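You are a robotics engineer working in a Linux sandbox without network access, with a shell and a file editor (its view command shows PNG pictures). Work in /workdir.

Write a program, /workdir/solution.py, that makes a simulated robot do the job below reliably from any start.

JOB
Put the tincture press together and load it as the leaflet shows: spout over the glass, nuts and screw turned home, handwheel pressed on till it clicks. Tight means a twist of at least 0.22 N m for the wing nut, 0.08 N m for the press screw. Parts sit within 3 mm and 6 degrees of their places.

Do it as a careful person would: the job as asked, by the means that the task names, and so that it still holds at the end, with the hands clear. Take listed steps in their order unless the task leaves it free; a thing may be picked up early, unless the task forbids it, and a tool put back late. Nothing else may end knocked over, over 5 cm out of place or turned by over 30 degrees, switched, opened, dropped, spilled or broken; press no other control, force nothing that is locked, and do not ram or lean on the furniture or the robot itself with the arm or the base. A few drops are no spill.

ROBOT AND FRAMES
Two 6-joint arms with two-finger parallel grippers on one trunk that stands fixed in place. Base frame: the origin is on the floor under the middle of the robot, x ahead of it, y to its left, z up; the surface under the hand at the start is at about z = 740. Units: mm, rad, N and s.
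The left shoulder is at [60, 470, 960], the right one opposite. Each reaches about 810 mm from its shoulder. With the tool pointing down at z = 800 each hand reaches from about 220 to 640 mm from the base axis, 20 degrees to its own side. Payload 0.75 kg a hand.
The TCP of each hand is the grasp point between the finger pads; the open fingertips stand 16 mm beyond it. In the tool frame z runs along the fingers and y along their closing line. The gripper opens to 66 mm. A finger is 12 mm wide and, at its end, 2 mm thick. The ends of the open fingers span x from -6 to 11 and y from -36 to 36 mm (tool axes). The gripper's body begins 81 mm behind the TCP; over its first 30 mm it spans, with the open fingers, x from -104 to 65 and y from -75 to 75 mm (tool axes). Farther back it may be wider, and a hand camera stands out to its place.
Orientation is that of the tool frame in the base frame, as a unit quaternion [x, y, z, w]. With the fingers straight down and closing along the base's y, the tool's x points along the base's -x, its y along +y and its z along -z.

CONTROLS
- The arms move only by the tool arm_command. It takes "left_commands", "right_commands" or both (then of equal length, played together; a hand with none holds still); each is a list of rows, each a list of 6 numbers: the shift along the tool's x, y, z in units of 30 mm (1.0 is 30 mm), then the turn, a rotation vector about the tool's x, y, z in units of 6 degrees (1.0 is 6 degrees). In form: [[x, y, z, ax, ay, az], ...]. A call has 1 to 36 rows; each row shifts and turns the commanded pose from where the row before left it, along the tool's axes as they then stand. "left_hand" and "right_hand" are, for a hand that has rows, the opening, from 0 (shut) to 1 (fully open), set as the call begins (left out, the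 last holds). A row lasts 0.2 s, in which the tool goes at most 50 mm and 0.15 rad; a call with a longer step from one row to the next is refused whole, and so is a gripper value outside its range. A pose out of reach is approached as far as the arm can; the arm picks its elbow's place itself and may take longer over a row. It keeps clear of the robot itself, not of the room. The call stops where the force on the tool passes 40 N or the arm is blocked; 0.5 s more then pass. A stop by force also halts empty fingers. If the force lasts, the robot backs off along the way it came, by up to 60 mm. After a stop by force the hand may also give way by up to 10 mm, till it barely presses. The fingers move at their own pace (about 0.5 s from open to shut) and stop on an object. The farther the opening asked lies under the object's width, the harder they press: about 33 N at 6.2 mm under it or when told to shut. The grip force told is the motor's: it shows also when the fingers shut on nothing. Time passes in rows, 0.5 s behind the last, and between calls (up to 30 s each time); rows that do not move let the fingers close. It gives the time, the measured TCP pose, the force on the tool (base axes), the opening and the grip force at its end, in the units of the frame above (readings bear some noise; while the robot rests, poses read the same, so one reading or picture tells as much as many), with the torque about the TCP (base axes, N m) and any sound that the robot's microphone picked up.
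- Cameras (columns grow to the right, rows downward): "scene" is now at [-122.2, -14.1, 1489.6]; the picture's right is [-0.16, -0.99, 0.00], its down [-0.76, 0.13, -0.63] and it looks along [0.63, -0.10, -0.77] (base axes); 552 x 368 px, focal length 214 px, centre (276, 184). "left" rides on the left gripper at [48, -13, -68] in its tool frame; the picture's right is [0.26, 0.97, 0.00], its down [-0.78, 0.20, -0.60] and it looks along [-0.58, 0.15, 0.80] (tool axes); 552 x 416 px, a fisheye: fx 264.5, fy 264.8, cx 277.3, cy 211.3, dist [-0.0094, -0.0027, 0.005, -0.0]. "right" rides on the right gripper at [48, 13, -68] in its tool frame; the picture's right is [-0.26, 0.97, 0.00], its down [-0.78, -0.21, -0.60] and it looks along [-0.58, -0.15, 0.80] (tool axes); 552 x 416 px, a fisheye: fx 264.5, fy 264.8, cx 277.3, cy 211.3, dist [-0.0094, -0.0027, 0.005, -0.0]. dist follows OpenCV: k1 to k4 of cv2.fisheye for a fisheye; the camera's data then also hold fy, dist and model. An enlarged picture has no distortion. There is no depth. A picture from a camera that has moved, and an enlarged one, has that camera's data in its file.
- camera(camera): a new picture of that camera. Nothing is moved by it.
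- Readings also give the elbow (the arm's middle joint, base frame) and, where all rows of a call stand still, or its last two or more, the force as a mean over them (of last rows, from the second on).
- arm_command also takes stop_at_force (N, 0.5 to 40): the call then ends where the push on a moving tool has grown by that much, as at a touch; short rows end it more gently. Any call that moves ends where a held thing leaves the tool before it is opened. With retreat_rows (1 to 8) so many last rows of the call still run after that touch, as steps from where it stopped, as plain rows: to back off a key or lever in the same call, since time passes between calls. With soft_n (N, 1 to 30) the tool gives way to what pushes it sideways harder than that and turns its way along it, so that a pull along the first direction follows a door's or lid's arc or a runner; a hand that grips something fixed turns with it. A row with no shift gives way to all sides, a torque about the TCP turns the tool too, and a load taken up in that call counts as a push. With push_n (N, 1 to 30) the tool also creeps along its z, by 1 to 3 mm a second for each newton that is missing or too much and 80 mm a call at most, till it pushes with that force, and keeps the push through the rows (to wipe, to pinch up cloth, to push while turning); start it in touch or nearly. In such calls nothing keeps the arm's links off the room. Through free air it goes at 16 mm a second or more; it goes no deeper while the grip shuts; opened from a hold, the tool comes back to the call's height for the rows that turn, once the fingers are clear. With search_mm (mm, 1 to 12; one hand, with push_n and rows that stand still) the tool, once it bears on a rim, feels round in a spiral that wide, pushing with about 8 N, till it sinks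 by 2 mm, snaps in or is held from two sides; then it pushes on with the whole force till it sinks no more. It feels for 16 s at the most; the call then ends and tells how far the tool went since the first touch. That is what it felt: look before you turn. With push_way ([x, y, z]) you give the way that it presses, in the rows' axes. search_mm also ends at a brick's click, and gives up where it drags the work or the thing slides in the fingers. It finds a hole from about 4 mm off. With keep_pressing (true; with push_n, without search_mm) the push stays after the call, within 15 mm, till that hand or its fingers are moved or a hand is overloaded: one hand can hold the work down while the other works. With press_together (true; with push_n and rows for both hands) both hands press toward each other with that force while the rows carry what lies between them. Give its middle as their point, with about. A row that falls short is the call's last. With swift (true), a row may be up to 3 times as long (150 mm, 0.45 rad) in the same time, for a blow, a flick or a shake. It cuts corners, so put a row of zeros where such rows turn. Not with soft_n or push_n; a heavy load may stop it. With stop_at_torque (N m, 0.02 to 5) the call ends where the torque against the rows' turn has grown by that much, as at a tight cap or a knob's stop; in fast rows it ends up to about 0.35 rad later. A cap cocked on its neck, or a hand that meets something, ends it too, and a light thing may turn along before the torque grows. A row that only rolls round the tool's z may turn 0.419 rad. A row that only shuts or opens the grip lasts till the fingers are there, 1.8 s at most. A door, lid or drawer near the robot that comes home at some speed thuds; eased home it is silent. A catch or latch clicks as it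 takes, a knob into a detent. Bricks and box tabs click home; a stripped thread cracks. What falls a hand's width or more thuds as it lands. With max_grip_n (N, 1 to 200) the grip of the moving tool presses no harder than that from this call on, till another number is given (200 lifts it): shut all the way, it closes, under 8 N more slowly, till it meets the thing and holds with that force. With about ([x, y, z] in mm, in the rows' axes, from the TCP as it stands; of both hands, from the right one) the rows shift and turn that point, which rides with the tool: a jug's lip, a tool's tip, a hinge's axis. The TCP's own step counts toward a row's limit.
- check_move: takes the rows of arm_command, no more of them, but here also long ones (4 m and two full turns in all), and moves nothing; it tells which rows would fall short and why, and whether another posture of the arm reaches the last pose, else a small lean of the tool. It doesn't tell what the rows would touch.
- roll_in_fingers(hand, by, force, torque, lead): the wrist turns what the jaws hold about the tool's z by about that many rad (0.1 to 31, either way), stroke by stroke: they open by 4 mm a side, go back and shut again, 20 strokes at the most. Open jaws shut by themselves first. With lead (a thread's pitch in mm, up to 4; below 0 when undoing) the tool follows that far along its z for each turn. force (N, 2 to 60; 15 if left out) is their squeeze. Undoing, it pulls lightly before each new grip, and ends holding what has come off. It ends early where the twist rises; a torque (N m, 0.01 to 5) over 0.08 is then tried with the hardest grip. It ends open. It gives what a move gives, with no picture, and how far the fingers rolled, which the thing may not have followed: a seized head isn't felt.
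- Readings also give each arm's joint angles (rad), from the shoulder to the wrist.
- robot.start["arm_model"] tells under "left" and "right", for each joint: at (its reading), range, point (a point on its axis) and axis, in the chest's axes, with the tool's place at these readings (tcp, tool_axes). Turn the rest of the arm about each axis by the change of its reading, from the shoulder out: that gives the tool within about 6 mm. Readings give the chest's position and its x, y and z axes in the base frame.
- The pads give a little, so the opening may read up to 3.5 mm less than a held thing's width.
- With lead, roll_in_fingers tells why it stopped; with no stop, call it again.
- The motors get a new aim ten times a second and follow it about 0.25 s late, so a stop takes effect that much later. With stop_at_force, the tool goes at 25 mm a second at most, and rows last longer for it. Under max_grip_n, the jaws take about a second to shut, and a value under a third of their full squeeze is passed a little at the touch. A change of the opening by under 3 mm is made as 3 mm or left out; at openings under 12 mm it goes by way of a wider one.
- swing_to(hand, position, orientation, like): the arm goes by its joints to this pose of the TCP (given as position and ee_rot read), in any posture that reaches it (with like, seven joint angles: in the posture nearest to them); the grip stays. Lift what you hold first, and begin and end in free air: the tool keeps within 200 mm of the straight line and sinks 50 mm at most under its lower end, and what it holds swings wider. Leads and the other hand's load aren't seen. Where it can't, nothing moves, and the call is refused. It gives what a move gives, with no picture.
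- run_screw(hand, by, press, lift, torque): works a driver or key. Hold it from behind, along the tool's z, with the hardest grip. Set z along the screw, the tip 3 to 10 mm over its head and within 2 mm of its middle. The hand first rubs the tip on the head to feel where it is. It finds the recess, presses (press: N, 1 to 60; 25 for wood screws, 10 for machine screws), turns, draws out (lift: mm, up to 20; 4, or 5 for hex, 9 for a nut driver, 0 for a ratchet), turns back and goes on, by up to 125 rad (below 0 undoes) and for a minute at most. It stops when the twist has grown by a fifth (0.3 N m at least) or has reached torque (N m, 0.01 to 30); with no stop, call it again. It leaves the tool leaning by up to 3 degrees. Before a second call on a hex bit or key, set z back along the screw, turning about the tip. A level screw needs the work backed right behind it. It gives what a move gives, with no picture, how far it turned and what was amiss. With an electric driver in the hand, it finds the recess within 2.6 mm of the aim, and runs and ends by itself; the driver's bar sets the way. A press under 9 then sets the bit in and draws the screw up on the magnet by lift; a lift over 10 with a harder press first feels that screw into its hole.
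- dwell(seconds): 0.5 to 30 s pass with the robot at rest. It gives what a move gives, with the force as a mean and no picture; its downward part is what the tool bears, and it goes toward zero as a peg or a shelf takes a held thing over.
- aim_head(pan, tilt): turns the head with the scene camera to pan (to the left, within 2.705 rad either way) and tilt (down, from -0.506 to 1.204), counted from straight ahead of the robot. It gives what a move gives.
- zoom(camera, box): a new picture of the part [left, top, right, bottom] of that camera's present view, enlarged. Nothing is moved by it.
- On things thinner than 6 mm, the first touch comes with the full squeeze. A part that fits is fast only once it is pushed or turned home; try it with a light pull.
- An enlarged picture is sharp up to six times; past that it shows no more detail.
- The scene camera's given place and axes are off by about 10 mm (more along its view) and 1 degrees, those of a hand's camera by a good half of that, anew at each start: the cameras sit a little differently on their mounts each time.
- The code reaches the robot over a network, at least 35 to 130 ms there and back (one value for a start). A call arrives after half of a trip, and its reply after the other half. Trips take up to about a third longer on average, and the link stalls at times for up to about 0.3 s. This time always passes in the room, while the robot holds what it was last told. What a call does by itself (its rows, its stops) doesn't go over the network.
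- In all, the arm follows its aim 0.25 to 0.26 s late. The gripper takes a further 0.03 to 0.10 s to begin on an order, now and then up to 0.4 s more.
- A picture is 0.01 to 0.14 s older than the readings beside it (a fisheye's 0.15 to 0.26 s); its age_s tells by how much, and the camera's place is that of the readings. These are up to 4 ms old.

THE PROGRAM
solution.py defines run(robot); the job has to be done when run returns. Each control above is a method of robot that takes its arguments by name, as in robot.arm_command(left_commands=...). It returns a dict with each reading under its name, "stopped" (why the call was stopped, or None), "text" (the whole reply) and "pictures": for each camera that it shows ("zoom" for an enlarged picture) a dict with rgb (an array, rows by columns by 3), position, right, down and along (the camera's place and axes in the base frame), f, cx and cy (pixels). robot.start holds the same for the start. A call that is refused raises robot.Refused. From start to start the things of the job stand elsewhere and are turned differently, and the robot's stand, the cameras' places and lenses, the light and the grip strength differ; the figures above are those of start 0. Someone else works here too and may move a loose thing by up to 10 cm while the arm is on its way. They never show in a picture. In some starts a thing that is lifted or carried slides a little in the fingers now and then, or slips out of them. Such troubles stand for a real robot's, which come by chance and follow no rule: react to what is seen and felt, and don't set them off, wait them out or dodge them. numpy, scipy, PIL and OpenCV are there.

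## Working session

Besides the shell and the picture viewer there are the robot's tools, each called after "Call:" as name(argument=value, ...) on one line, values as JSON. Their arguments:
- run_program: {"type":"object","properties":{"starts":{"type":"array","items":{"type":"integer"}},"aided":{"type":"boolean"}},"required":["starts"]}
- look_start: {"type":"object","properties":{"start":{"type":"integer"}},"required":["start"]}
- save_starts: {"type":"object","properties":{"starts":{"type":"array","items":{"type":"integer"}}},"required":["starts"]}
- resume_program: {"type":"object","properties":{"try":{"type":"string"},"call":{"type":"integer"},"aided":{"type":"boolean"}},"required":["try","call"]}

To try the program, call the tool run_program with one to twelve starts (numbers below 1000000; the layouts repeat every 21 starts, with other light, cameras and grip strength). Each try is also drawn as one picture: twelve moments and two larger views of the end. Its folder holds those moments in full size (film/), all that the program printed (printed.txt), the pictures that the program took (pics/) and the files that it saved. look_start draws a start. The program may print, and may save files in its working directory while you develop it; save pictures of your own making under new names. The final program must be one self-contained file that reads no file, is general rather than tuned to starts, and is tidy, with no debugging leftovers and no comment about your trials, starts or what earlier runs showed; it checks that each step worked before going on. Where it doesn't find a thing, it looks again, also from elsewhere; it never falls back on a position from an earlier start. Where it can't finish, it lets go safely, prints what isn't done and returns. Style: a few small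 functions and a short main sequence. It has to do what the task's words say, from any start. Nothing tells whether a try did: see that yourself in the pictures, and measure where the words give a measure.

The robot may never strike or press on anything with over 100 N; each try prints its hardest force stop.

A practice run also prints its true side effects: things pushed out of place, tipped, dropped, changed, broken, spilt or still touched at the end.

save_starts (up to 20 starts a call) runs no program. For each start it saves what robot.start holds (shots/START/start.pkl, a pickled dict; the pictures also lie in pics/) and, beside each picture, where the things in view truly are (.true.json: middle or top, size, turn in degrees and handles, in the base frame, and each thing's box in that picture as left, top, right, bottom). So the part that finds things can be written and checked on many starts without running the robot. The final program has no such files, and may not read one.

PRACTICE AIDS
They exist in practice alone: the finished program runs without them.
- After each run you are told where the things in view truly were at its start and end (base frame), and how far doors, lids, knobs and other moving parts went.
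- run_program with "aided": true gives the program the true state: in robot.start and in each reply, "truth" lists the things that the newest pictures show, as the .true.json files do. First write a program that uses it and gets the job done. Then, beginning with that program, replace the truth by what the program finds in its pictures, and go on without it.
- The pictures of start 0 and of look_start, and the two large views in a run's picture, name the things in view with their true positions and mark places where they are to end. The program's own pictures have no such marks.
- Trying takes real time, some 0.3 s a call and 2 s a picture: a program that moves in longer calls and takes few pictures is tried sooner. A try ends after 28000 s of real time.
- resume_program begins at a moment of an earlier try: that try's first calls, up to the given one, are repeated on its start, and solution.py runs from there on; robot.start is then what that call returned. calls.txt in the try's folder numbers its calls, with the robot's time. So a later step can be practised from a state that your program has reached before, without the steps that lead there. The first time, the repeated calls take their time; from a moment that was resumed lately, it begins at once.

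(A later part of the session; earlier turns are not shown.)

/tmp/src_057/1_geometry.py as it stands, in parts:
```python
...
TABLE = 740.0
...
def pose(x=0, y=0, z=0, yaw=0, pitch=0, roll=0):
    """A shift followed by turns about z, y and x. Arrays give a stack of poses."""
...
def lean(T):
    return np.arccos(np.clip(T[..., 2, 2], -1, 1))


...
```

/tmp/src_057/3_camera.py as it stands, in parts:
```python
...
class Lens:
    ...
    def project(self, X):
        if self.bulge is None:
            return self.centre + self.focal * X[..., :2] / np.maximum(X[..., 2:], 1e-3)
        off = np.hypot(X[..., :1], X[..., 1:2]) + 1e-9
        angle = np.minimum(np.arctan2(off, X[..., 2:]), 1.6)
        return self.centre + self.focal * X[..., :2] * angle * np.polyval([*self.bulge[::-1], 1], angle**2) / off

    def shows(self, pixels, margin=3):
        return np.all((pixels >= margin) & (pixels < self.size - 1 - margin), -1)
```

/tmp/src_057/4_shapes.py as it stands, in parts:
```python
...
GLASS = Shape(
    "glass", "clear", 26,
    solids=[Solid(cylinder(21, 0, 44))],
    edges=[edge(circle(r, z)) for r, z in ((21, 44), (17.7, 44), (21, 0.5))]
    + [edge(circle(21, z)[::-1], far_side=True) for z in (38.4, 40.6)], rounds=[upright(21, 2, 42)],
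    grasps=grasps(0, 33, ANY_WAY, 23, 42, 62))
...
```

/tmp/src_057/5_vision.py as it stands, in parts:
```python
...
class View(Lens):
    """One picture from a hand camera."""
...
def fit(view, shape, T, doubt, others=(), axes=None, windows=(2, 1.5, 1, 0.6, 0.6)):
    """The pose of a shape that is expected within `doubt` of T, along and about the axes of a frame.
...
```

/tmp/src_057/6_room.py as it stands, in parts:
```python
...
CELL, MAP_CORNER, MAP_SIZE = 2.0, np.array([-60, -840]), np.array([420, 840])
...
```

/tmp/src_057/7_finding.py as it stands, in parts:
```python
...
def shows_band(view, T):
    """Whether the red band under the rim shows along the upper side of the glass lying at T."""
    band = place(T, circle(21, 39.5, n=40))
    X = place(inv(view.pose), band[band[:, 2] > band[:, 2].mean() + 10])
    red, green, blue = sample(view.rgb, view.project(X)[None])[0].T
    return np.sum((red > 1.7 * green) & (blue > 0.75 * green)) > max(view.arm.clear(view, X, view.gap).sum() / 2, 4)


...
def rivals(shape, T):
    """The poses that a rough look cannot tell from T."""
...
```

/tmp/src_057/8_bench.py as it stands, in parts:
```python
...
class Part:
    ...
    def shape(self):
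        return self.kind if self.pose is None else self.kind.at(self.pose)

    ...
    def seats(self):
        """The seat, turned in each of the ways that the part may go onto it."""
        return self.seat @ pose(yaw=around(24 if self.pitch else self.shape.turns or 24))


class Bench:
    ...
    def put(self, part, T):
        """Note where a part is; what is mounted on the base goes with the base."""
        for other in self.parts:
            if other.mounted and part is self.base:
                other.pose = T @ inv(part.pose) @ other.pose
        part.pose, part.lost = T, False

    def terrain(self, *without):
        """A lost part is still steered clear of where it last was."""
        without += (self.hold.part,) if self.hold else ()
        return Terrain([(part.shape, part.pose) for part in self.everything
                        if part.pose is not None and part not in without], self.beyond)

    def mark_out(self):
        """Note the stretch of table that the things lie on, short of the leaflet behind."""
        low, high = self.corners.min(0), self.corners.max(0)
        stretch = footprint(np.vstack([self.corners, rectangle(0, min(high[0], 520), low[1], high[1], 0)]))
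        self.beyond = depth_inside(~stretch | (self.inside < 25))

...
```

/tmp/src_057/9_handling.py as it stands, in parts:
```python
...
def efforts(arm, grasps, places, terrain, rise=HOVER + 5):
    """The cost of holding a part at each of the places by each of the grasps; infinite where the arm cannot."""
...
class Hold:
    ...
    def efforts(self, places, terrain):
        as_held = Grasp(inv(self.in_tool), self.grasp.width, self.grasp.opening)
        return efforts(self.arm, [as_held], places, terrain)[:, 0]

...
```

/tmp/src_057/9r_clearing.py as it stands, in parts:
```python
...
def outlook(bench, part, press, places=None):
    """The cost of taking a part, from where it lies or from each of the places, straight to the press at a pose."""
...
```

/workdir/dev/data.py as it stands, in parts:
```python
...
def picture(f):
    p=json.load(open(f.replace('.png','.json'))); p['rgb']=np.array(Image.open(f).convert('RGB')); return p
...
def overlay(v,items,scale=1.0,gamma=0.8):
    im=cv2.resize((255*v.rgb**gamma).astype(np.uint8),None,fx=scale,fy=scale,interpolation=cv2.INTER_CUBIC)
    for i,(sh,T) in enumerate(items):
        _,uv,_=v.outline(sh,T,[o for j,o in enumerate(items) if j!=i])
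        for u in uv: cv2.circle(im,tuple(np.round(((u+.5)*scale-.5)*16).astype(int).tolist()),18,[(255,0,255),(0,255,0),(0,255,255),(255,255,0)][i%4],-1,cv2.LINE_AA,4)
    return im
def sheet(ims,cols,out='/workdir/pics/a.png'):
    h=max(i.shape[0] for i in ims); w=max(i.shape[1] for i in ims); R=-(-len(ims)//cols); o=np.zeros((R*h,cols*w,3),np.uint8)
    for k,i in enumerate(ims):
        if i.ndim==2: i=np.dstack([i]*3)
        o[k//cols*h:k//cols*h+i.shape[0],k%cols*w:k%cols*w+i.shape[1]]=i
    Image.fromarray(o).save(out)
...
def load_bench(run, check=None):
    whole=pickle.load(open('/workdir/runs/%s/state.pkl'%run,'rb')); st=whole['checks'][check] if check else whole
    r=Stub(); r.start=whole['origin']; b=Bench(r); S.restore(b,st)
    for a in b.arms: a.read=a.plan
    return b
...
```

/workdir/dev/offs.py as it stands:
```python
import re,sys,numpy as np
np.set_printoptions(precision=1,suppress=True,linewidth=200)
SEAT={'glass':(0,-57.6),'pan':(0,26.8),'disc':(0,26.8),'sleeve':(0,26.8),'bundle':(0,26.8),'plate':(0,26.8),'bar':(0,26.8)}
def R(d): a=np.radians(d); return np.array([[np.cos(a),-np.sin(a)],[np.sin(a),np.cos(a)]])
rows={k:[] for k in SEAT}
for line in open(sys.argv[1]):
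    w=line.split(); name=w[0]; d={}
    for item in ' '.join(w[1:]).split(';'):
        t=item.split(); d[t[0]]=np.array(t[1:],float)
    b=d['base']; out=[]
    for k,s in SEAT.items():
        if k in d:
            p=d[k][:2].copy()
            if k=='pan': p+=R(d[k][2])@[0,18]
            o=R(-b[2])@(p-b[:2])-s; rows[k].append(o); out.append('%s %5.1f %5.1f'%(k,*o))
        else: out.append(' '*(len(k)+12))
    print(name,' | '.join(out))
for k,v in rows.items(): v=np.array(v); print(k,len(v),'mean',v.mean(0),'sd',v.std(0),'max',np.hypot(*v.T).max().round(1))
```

View /workdir/runs/057_start319/film.png

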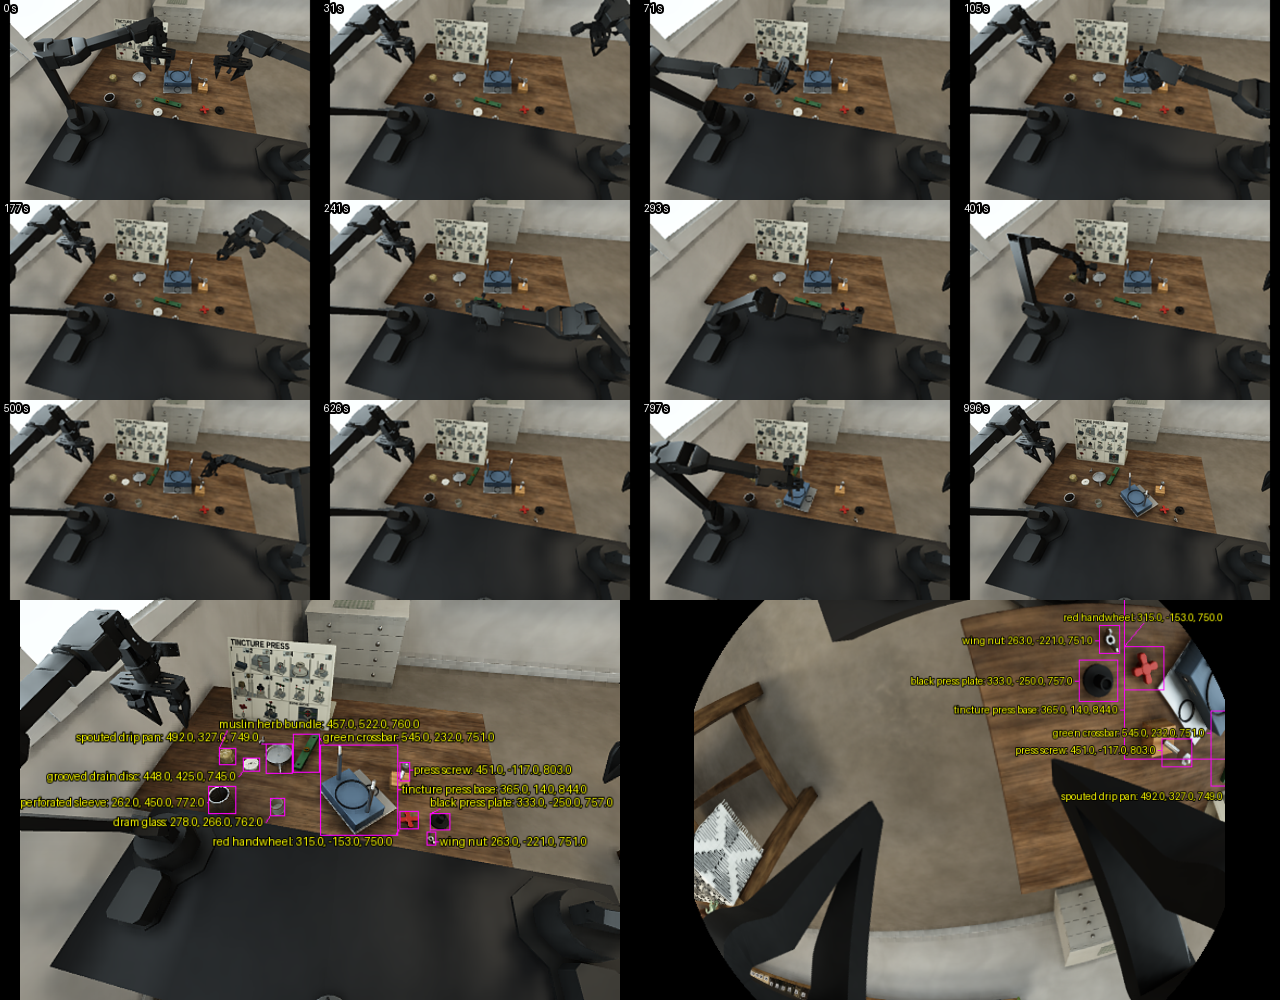

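View /workdir/pics/a.png

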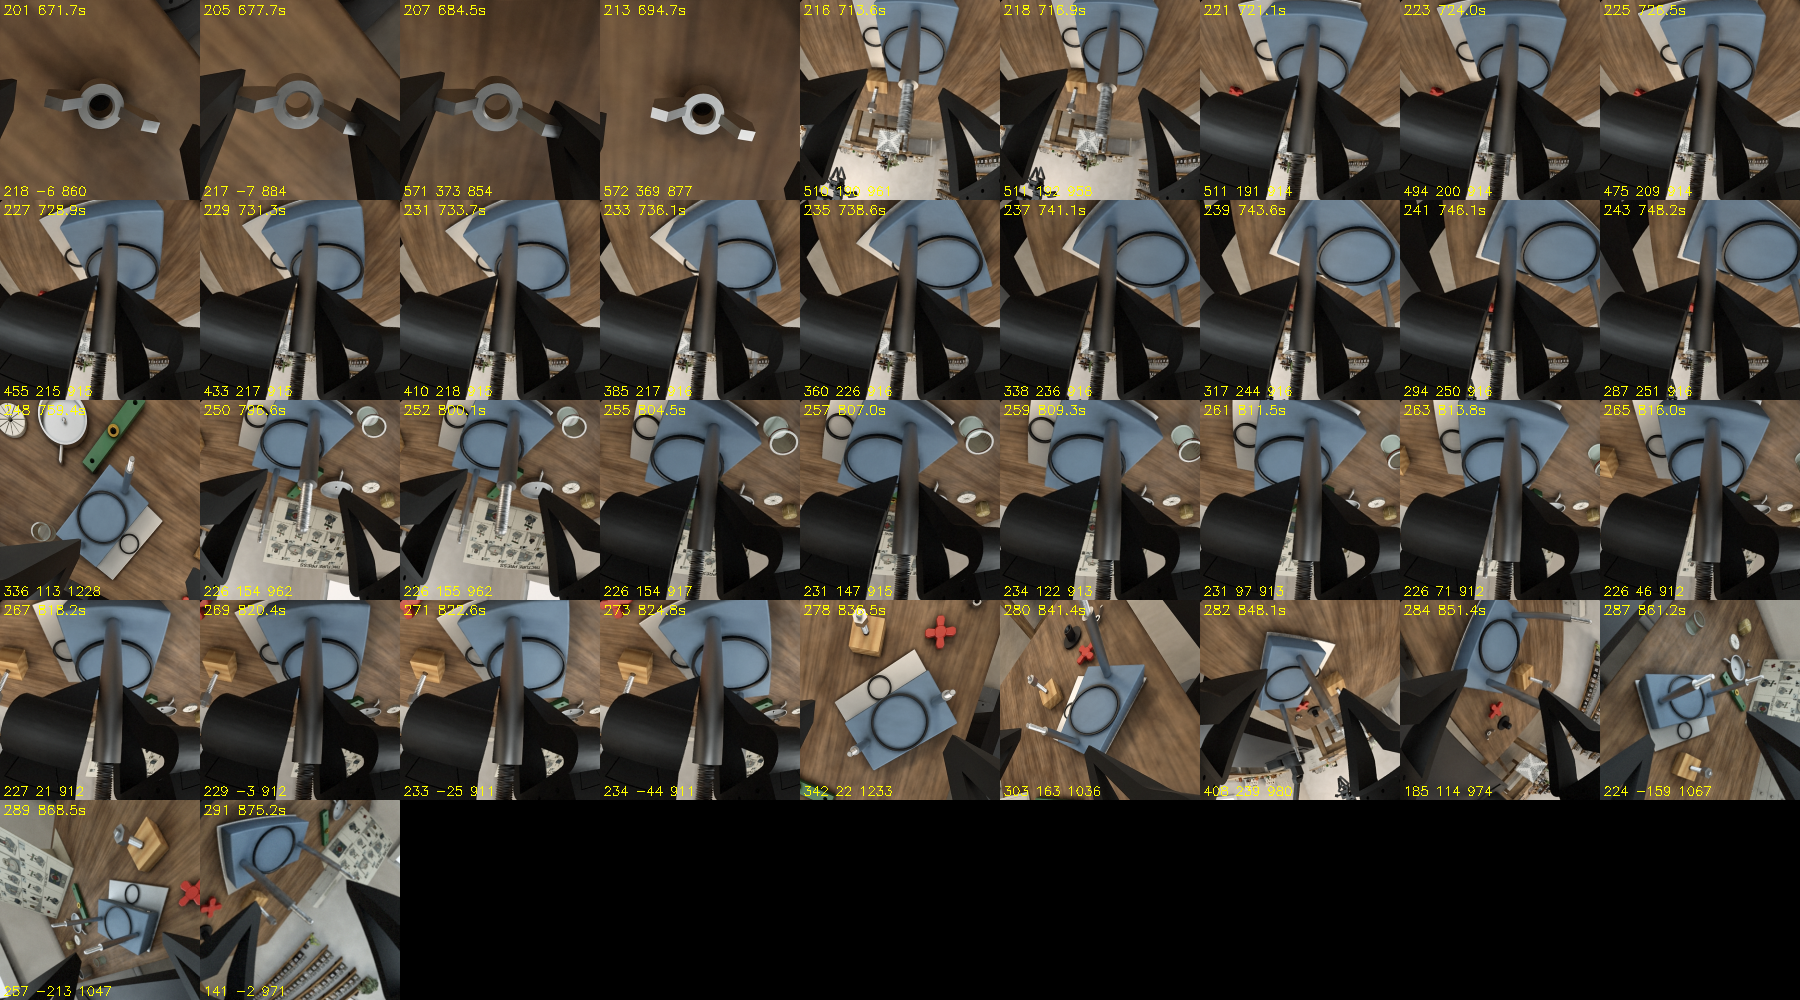

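```bash
cd /workdir/dev; cat > end057.txt <<'E'
311 base 336 56 -16; glass 320 1; pan 337 64 -17; disc 342 81; sleeve 342 81; plate 342 81; bar 343 81
312 base 337 -57 108; glass 392 -38; pan 328 -58 110; disc 312 -64; sleeve 311 -65; bundle 310 -66; plate 312 -65; bar 312 -66
313 base 373 46 88; glass 431 43; pan 364 47 89; sleeve 346 48; plate 346 47; bar 347 47
314 base 349 -108 -19; glass 329 -162; pan 352 -100 -20; disc 358 -84; sleeve 357 -84; bundle 356 -85; plate 358 -83; bar 357 -83
315 base 351 -59 82; glass 409 -67; pan 343 -58 81; disc 326 -55; sleeve 326 -54; plate 325 -53; bar 325 -55
316 base 344 66 46; glass 386 25; pan 337 72 46; sleeve 325 84; plate 325 84; bar 325 84
317 base 368 52 98; glass 425 60; pan 360 51 98; disc 342 48; sleeve 341 48; plate 340 49; bar 343 49
318 base 307 49 90; glass 365 50; pan 300 49 90; disc 281 49; sleeve 280 50; plate 280 50; bar 281 50
320 base 343 -130 -5; glass 338 -187; pan 342 -122 -8; disc 345 -104; sleeve 344 -104; bundle 342 -102; plate 345 -103; bar 345 -104
E
python3 offs.py end057.txt; cat t27.py; sed -n 60,80p data.py
cat > t42.py <<'E'
from data import *
import S
b=load_bench('056_start299'); b=b[0] if isinstance(b,tuple) else b
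for a in b.arms: a.offsets=np.zeros(6); a.misses=[]
R=np.radians
def P(x,y,d): return pose(x,y,TABLE,R(d))
for part,T in zip(b.everything,[P(365,14,45),P(451,-117,-89),P(278,266,0),P(492,327,-69)@pose(y=18),P(448,425,0),P(262,450,0),P(457,522,0),P(333,-250,0),P(545,232,-9),P(566,421,-7),P(263,-221,-165),P(451,-117,-89)@pose(z=8),P(315,-153,15)]): b.put(part,T)
b.inside=np.full(MAP_SIZE,100.); b.mark_out()
g=b.parts[0]
for name,wo in (('all',()),('no screw/holder',(b.screw,b.holder))):
    t=b.terrain(g,*wo)
    print(name,[np.round(efforts(a,GLASS.grasps,b.base.pose@g.seats[:1],t).min(),1) for a in b.arms])
for hx,hy in ((451,-117),(481,-136),(500,-160)):
    b.put(b.holder,P(hx,hy,-89)); b.put(b.screw,P(hx,hy,-89)@pose(z=8))
    print(hx,hy,[(p.shape.name,np.round(outlook(b,p,b.base.pose),0)) for p in b.parts], [np.round(efforts(a,GLASS.grasps,b.base.pose@g.seats[:1],b.terrain(g)).min(),1) for a in b.arms])
E
python3 t42.py; O=a H=200 C=9 python3 fv.py 057_start319 50 200
```

```text
311 glass  -0.2   0.3 | pan  -0.9  -0.8 | disc  -1.1  -1.1 | sleeve  -1.1  -1.1 |                    | plate  -1.1  -1.1 | bar  -0.2  -0.8
312 glass   1.1  -0.6 | pan   1.2   0.1 | disc   1.1  -0.9 | sleeve   0.4   0.4 | bundle  -0.2   1.7 | plate   0.1  -0.6 | bar  -0.8  -0.2
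313 glass  -1.0  -0.5 | pan   0.4   0.2 |                  | sleeve   1.1   0.3 |                    | plate   0.1   0.2 | bar   0.1  -0.8
314 glass  -1.3   0.0 | pan   0.5  -0.3 | disc   0.7  -1.2 | sleeve  -0.2  -1.5 | bundle  -0.9  -2.8 | plate   0.4  -0.2 | bar  -0.6  -0.6
315 glass   0.1  -0.9 | pan   0.2  -0.7 | disc   0.5  -1.5 | sleeve   1.5  -1.3 |                    | plate   2.3  -0.2 | bar   0.3  -0.5
316 glass  -0.3  -1.1 | pan  -0.5   0.4 |                  | sleeve  -0.3  -0.6 |                    | plate  -0.3  -0.6 | bar  -0.3  -0.6
317 glass  -0.0   0.0 | pan   0.1  -0.7 | disc  -0.3  -0.5 | sleeve  -0.2   0.5 |                    | plate   0.9   1.3 | bar   0.5  -1.6
318 glass   1.0  -0.4 | pan  -0.0  -1.8 | disc  -0.0  -0.8 | sleeve   1.0   0.2 |                    | plate   1.0   0.2 | bar   1.0  -0.8
320 glass  -0.0   0.4 | pan  -0.8  -0.9 | disc  -0.3  -0.7 | sleeve  -1.3  -0.8 | bundle  -3.4   1.0 | plate  -0.4   0.3 | bar  -0.3  -0.7
glass 9 mean [-0.1 -0.3] sd [0.7 0.5] max 1.3
pan 9 mean [ 0.  -0.5] sd [0.6 0.7] max 1.8
disc 7 mean [ 0.1 -1. ] sd [0.7 0.3] max 1.6
sleeve 9 mean [ 0.1 -0.5] sd [0.9 0.7] max 2.0
bundle 3 mean [-1.5 -0. ] sd [1.4 2. ] max 3.6
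plate 9 mean [ 0.3 -0.1] sd [0.9 0.7] max 2.3
bar 9 mean [-0.  -0.7] sd [0.5 0.4] max 1.7
from data import *
LINES=[]
S.note=lambda *a: LINES.append(' '.join(str(np.round(x) if isinstance(x,np.ndarray) else x) for x in a))
def pick(b,arm,part,grasp): b.held=part; b.hold=types.SimpleNamespace(part=part,check=lambda *a:0)
def set_down(b,spot): b.put(b.held,pose(*spot[:2,3],TABLE,heading(spot)) if lean(spot)<1 else spot); b.hold=None
def slide(b,pull): b.put(b.base,pull.path[-1]); PATHS.append(pull.path)
S.pick,S.set_down,S.slide=pick,set_down,slide; S.drag=S.approach=S.release=S.Arm.grip=S.Arm.glide=lambda *a:0; S.locate=lambda *a:0; S.Bench.sight_base=lambda *a:0
S.Arm.grip=lambda a,*x: setattr(a,"gap",24)
for s in map(int,sys.argv[1:]):
    b=true_bench(s); LINES.clear(); PATHS=[]; t0=time.time()
    missing=[p.shape.name for p in b.everything if p.lost]; b.parts=[p for p in b.parts if not p.lost]; before=b.things(); msg='ok'
    if sum(p.shape is NUT for p in b.parts)<2:
        n=[p for p in b.everything if p.shape is NUT and p.lost]
        for k,p in enumerate(n):
            b.put(p,free_spots(NUT,b.terrain().free,1)[0]); b.parts.insert(len(b.parts)-2,p)
    try:
        S.bring_base_near(b); after=b.things(); n0=len(LINES); t1=time.time()
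        for part in b.parts:
            S.make_room(b,part,[],b.base.pose); goal=S.fetch(b,part,b.base.pose@pose(z=part.drop)@part.seats,True); b.put(part,pose(z=-part.drop*(not part.pitch))@goal); part.mounted=True; b.hold=None
            if part.pitch: part.pose=pose(z=-part.drop)@goal
    except Setback as e: msg=str(e); after=b.things(); n0=len(LINES); t1=time.time()
    print(s,msg,missing,'%.0f+%.0fs'%(t1-t0,time.time()-t1),'aside',sum(l.startswith('plan') for l in LINES[:n0]),'carries',len(LINES)-n0,'slides',len(PATHS),[l for l in LINES if l.startswith('plan holder')],[l for l in LINES if l.startswith('slide')][-1:],flush=True)
    pickle.dump(([(k.name,T) for k,T in before],[(k.name,T) for k,T in after],PATHS,list(LINES)),open('/tmp/plan%d.pkl'%s,'wb'))
    r=Stub(); r.start=whole['origin']; b=Bench(r); S.restore(b,st)
    for a in b.arms: a.read=a.plan
    return b
def true_bench(s):
    r=Stub(); r.start=pickle.load(open('/workdir/shots/%s/start.pkl'%s,'rb')); b=Bench(r)
    for t in truths(s):
        sh,T=true_pose(t)
        for p in b.everything:
            if p.shape is sh and p.lost: b.put(p,T); break
    if b.holder.lost and not b.screw.lost: b.put(b.holder,b.screw.pose@pose(z=-8))
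    if b.screw.lost and not b.holder.lost: b.put(b.screw,b.holder.pose@pose(z=8))
    m=min(p.corners[:,0].min() for p in b.everything if not p.lost)
    b.inside=np.float32(MAP_X-max(e for e in (170,206,256,264) if e<=m+(4 if e<260 else -25))); b.mark_out()
    return b
S.note=lambda *a: print(*[np.round(x,1) if isinstance(x,np.ndarray) else x for x in a]); S.checkpoint=lambda *a: None
def run_views(run, check=None):
    """bench with the calibration of a checkpoint and {call: view}"""
    b=load_bench(run,check); R='/workdir/runs/'+run; log=pickle.load(open(R+'/log.pkl','rb')); off=pickle.load(open(R+'/state.pkl','rb'))['call']-(len(log)-1)
    files=iter(f for f in sorted(glob.glob(R+'/pics/*.png'),key=lambda f:int(os.path.basename(f).split('_')[0])) if '/000_' not in f); todo={}; last=log[0][2]
    for i,(name,kw,out) in enumerate(log):
        if 'left_position' in out: last=out
all [np.float64(11.0), np.float64(4.6)]
no screw/holder [np.float64(11.0), np.float64(4.6)]
451 -117 [('glass', np.float64(13.0)), ('pan', np.float64(2.0)), ('disc', np.float64(16.0)), ('sleeve', np.float64(7.0)), ('bundle', np.float64(0.0)), ('plate', np.float64(12.0)), ('crossbar', np.float64(2.0)), ('wing nut', np.float64(6.0)), ('wing nut', np.float64(inf)), ('press screw', np.float64(12.0)), ('handwheel', np.float64(15.0))] [np.float64(11.0), np.float64(4.6)]
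481 -136 [('glass', np.float64(13.0)), ('pan', np.float64(2.0)), ('disc', np.float64(16.0)), ('sleeve', np.float64(7.0)), ('bundle', np.float64(0.0)), ('plate', np.float64(12.0)), ('crossbar', np.float64(2.0)), ('wing nut', np.float64(6.0)), ('wing nut', np.float64(inf)), ('press screw', np.float64(12.0)), ('handwheel', np.float64(15.0))] [np.float64(11.0), np.float64(4.6)]
500 -160 [('glass', np.float64(13.0)), ('pan', np.float64(2.0)), ('disc', np.float64(16.0)), ('sleeve', np.float64(7.0)), ('bundle', np.float64(0.0)), ('plate', np.float64(12.0)), ('crossbar', np.float64(2.0)), ('wing nut', np.float64(6.0)), ('wing nut', np.float64(inf)), ('press screw', np.float64(12.0)), ('handwheel', np.float64(15.0))] [np.float64(11.0), np.float64(4.6)]
103 103 54
```

View /workdir/pics/a.png

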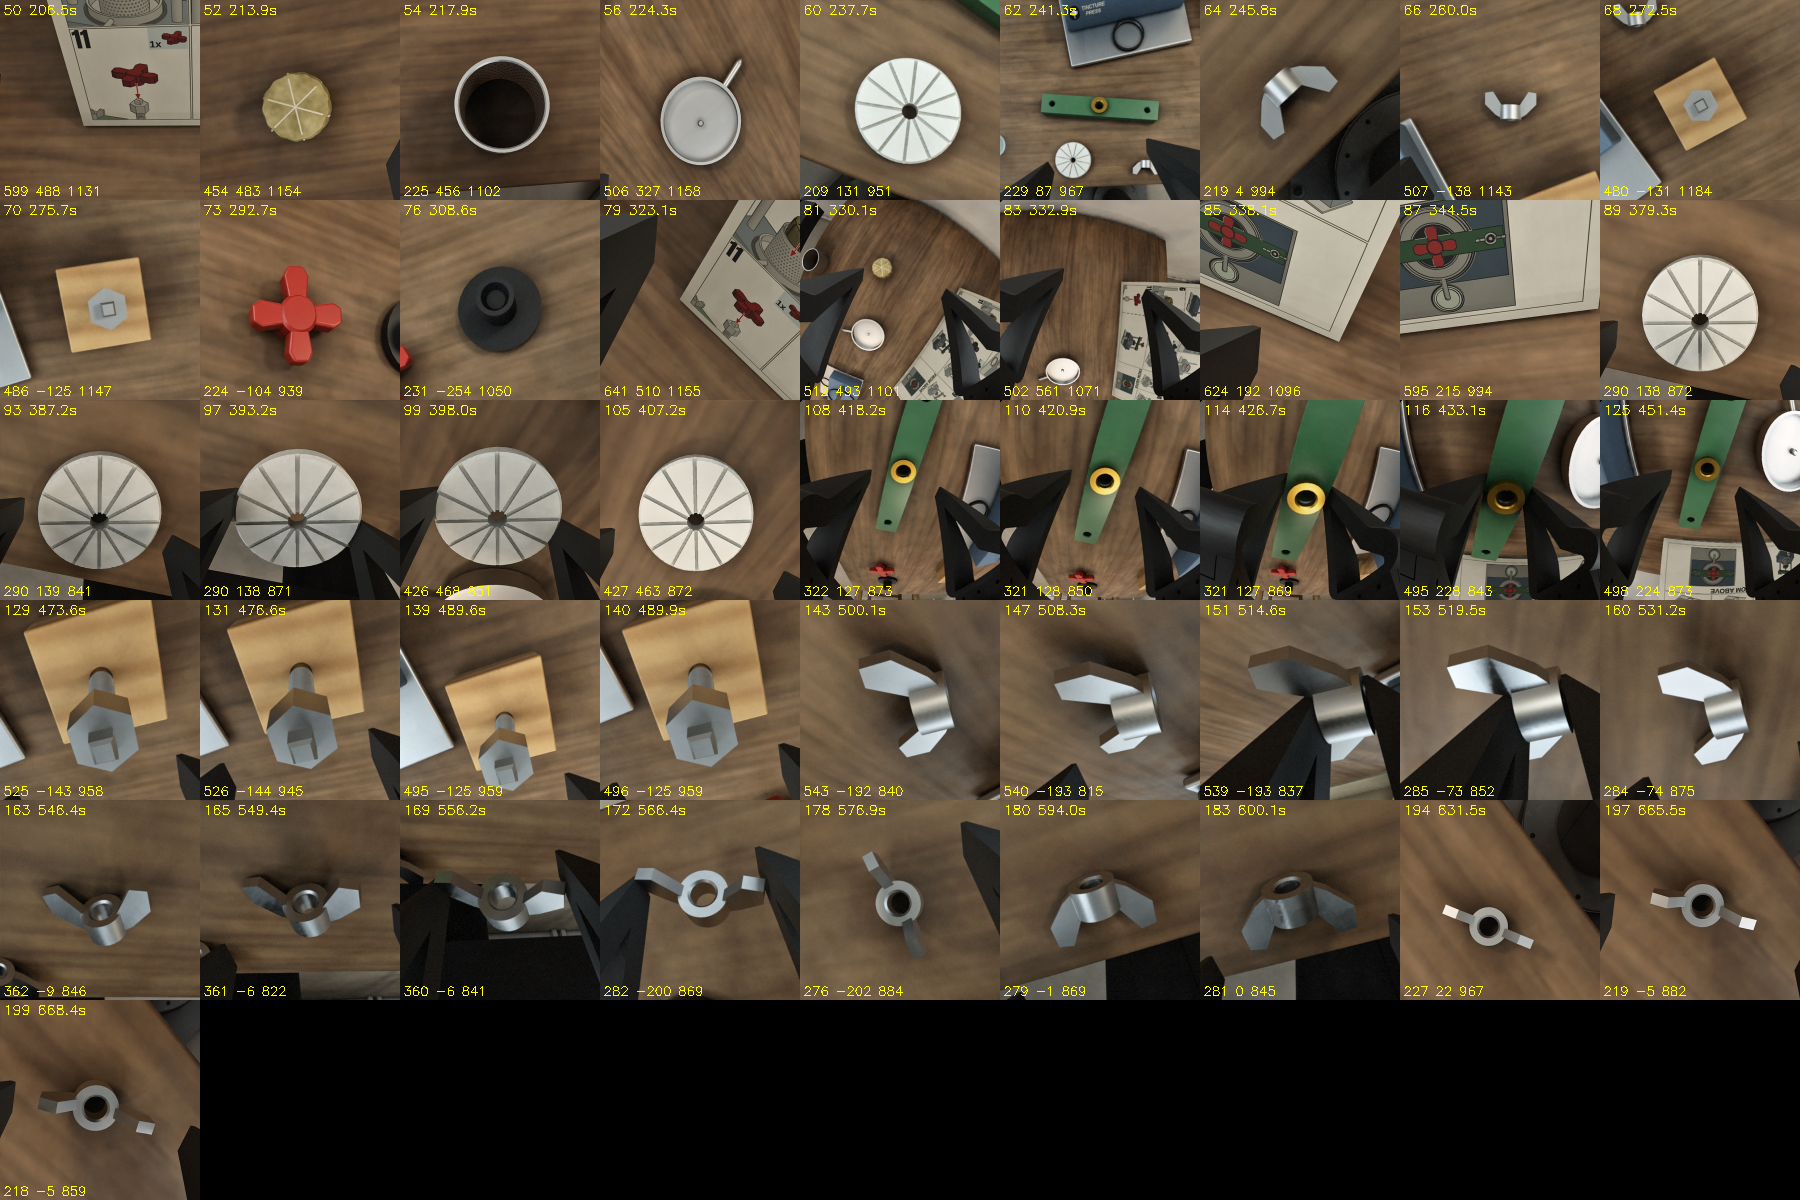

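```bash
cd /workdir/dev; cat > t43.py <<'E'
from data import *
import S
class FA:
    read=np.zeros(6); gap=66; offsets=np.zeros(6); mount_error=np.zeros(6); camera=np.eye(4); name='x'
    def forward(s,q): return np.eye(4)
    def clear(s,lens,X,gap): return lens.shows(lens.project(X))
def views(run,want):
    run='/workdir/runs/'+run
    fs=sorted(glob.glob(run+'/pics/*.png'),key=lambda f:int(os.path.basename(f).split('_')[0]))[3:]
    calls=[int(l.split()[0]) for l in open(run+'/calls.txt') if l.split()[-1] in('zoom','camera')]
    return [(c,View(FA(),picture(f))) for c,f in zip(calls,fs) if c in want]
if __name__=='__main__':
  ims=[]
  for c,v in views('057_start319',(50,79,85,87))+views('054_start292',(291,313,319,337,360,382,407)):
    u=(v.size/2-v.centre)/v.focal; d=v.pose[:3,:3]@np.r_[u,1]; o=v.pose[:3,3]; P=o+d*(TABLE+21-o[2])/d[2]
    T0=pose(*P[:2],TABLE)
    fits=[fit(v,GLASS,T,[7,7,3,.008,.008,.2*(lean(T)>.5)]) for T in rivals(GLASS,T0)]
    ok=[lean(T)<.5 or shows_band(v,T) for T,s in fits]
    T,s=max(((T,s*k) for (T,s),k in zip(fits,ok)),key=lambda x:x[1])
    print(c,P[:2].round(),'%.2f lean %.2f'%(s,lean(T)),' '.join('%d%s'%(100*s,'*' if k else '') for (T,s),k in zip(fits,ok)),flush=True)
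    ims.append(cv2.resize(overlay(v,[(GLASS,T)]),(300,300)))
  sheet(ims,6)
E
python3 t43.py; O=b H=170 C=11 python3 fv.py 057_start320 0 330
```

```text
50 [700. 581.] 0.25 lean 0.00 25* 21 26 22 25 20* 28 28 23 17 19 20 31 35 30 34 29
79 [696. 582.] 0.31 lean 0.00 31* 28 19 22 24 17 24 23 21 17 23 23 29 32 26 28 26
85 [698. 210.] 0.27 lean 0.00 26* 48 51 25 36 37 25 26 34 33 33 30 27 28 23 19 48
87 [687. 228.] 0.31 lean 0.00 31* 61 58 33 36 36 38 41 51 50 51 37 34 40 35 40 54
291 [ 418. -157.] 0.64 lean 1.57 32* 42 43 42 56* 53* 56* 64* 34 34 34 37 52 51 53 48 42
313 [ 421. -162.] 0.49 lean 1.57 13* 36 36 48* 47* 44* 45* 35 37 36 36 19 42 40 34 18 30
319 [ 450. -160.] 0.51 lean 1.57 23* 42 24 32 50* 55 41 55 21 30 20 18 20 46 42 24 37
337 [ 429. -174.] 0.50 lean 1.57 19* 32 33 34 48* 50* 45* 44* 27 28 29 28 38 37 38 26 34
360 [ 423. -162.] 0.53 lean 1.57 26* 42 42 48* 46* 46* 52* 30 32 32 31 27 51 53 51 15 43
382 [ 444. -180.] 0.59 lean 1.58 17* 28 30 19 56* 44* 56* 58* 17 24 30 26 24 26 22 30 30
407 [ 434. -131.] 0.42 lean 1.58 22* 22 23 26 25* 39* 20* 42* 23 20 25 18 33 35 14 18 22
198 198 121
```

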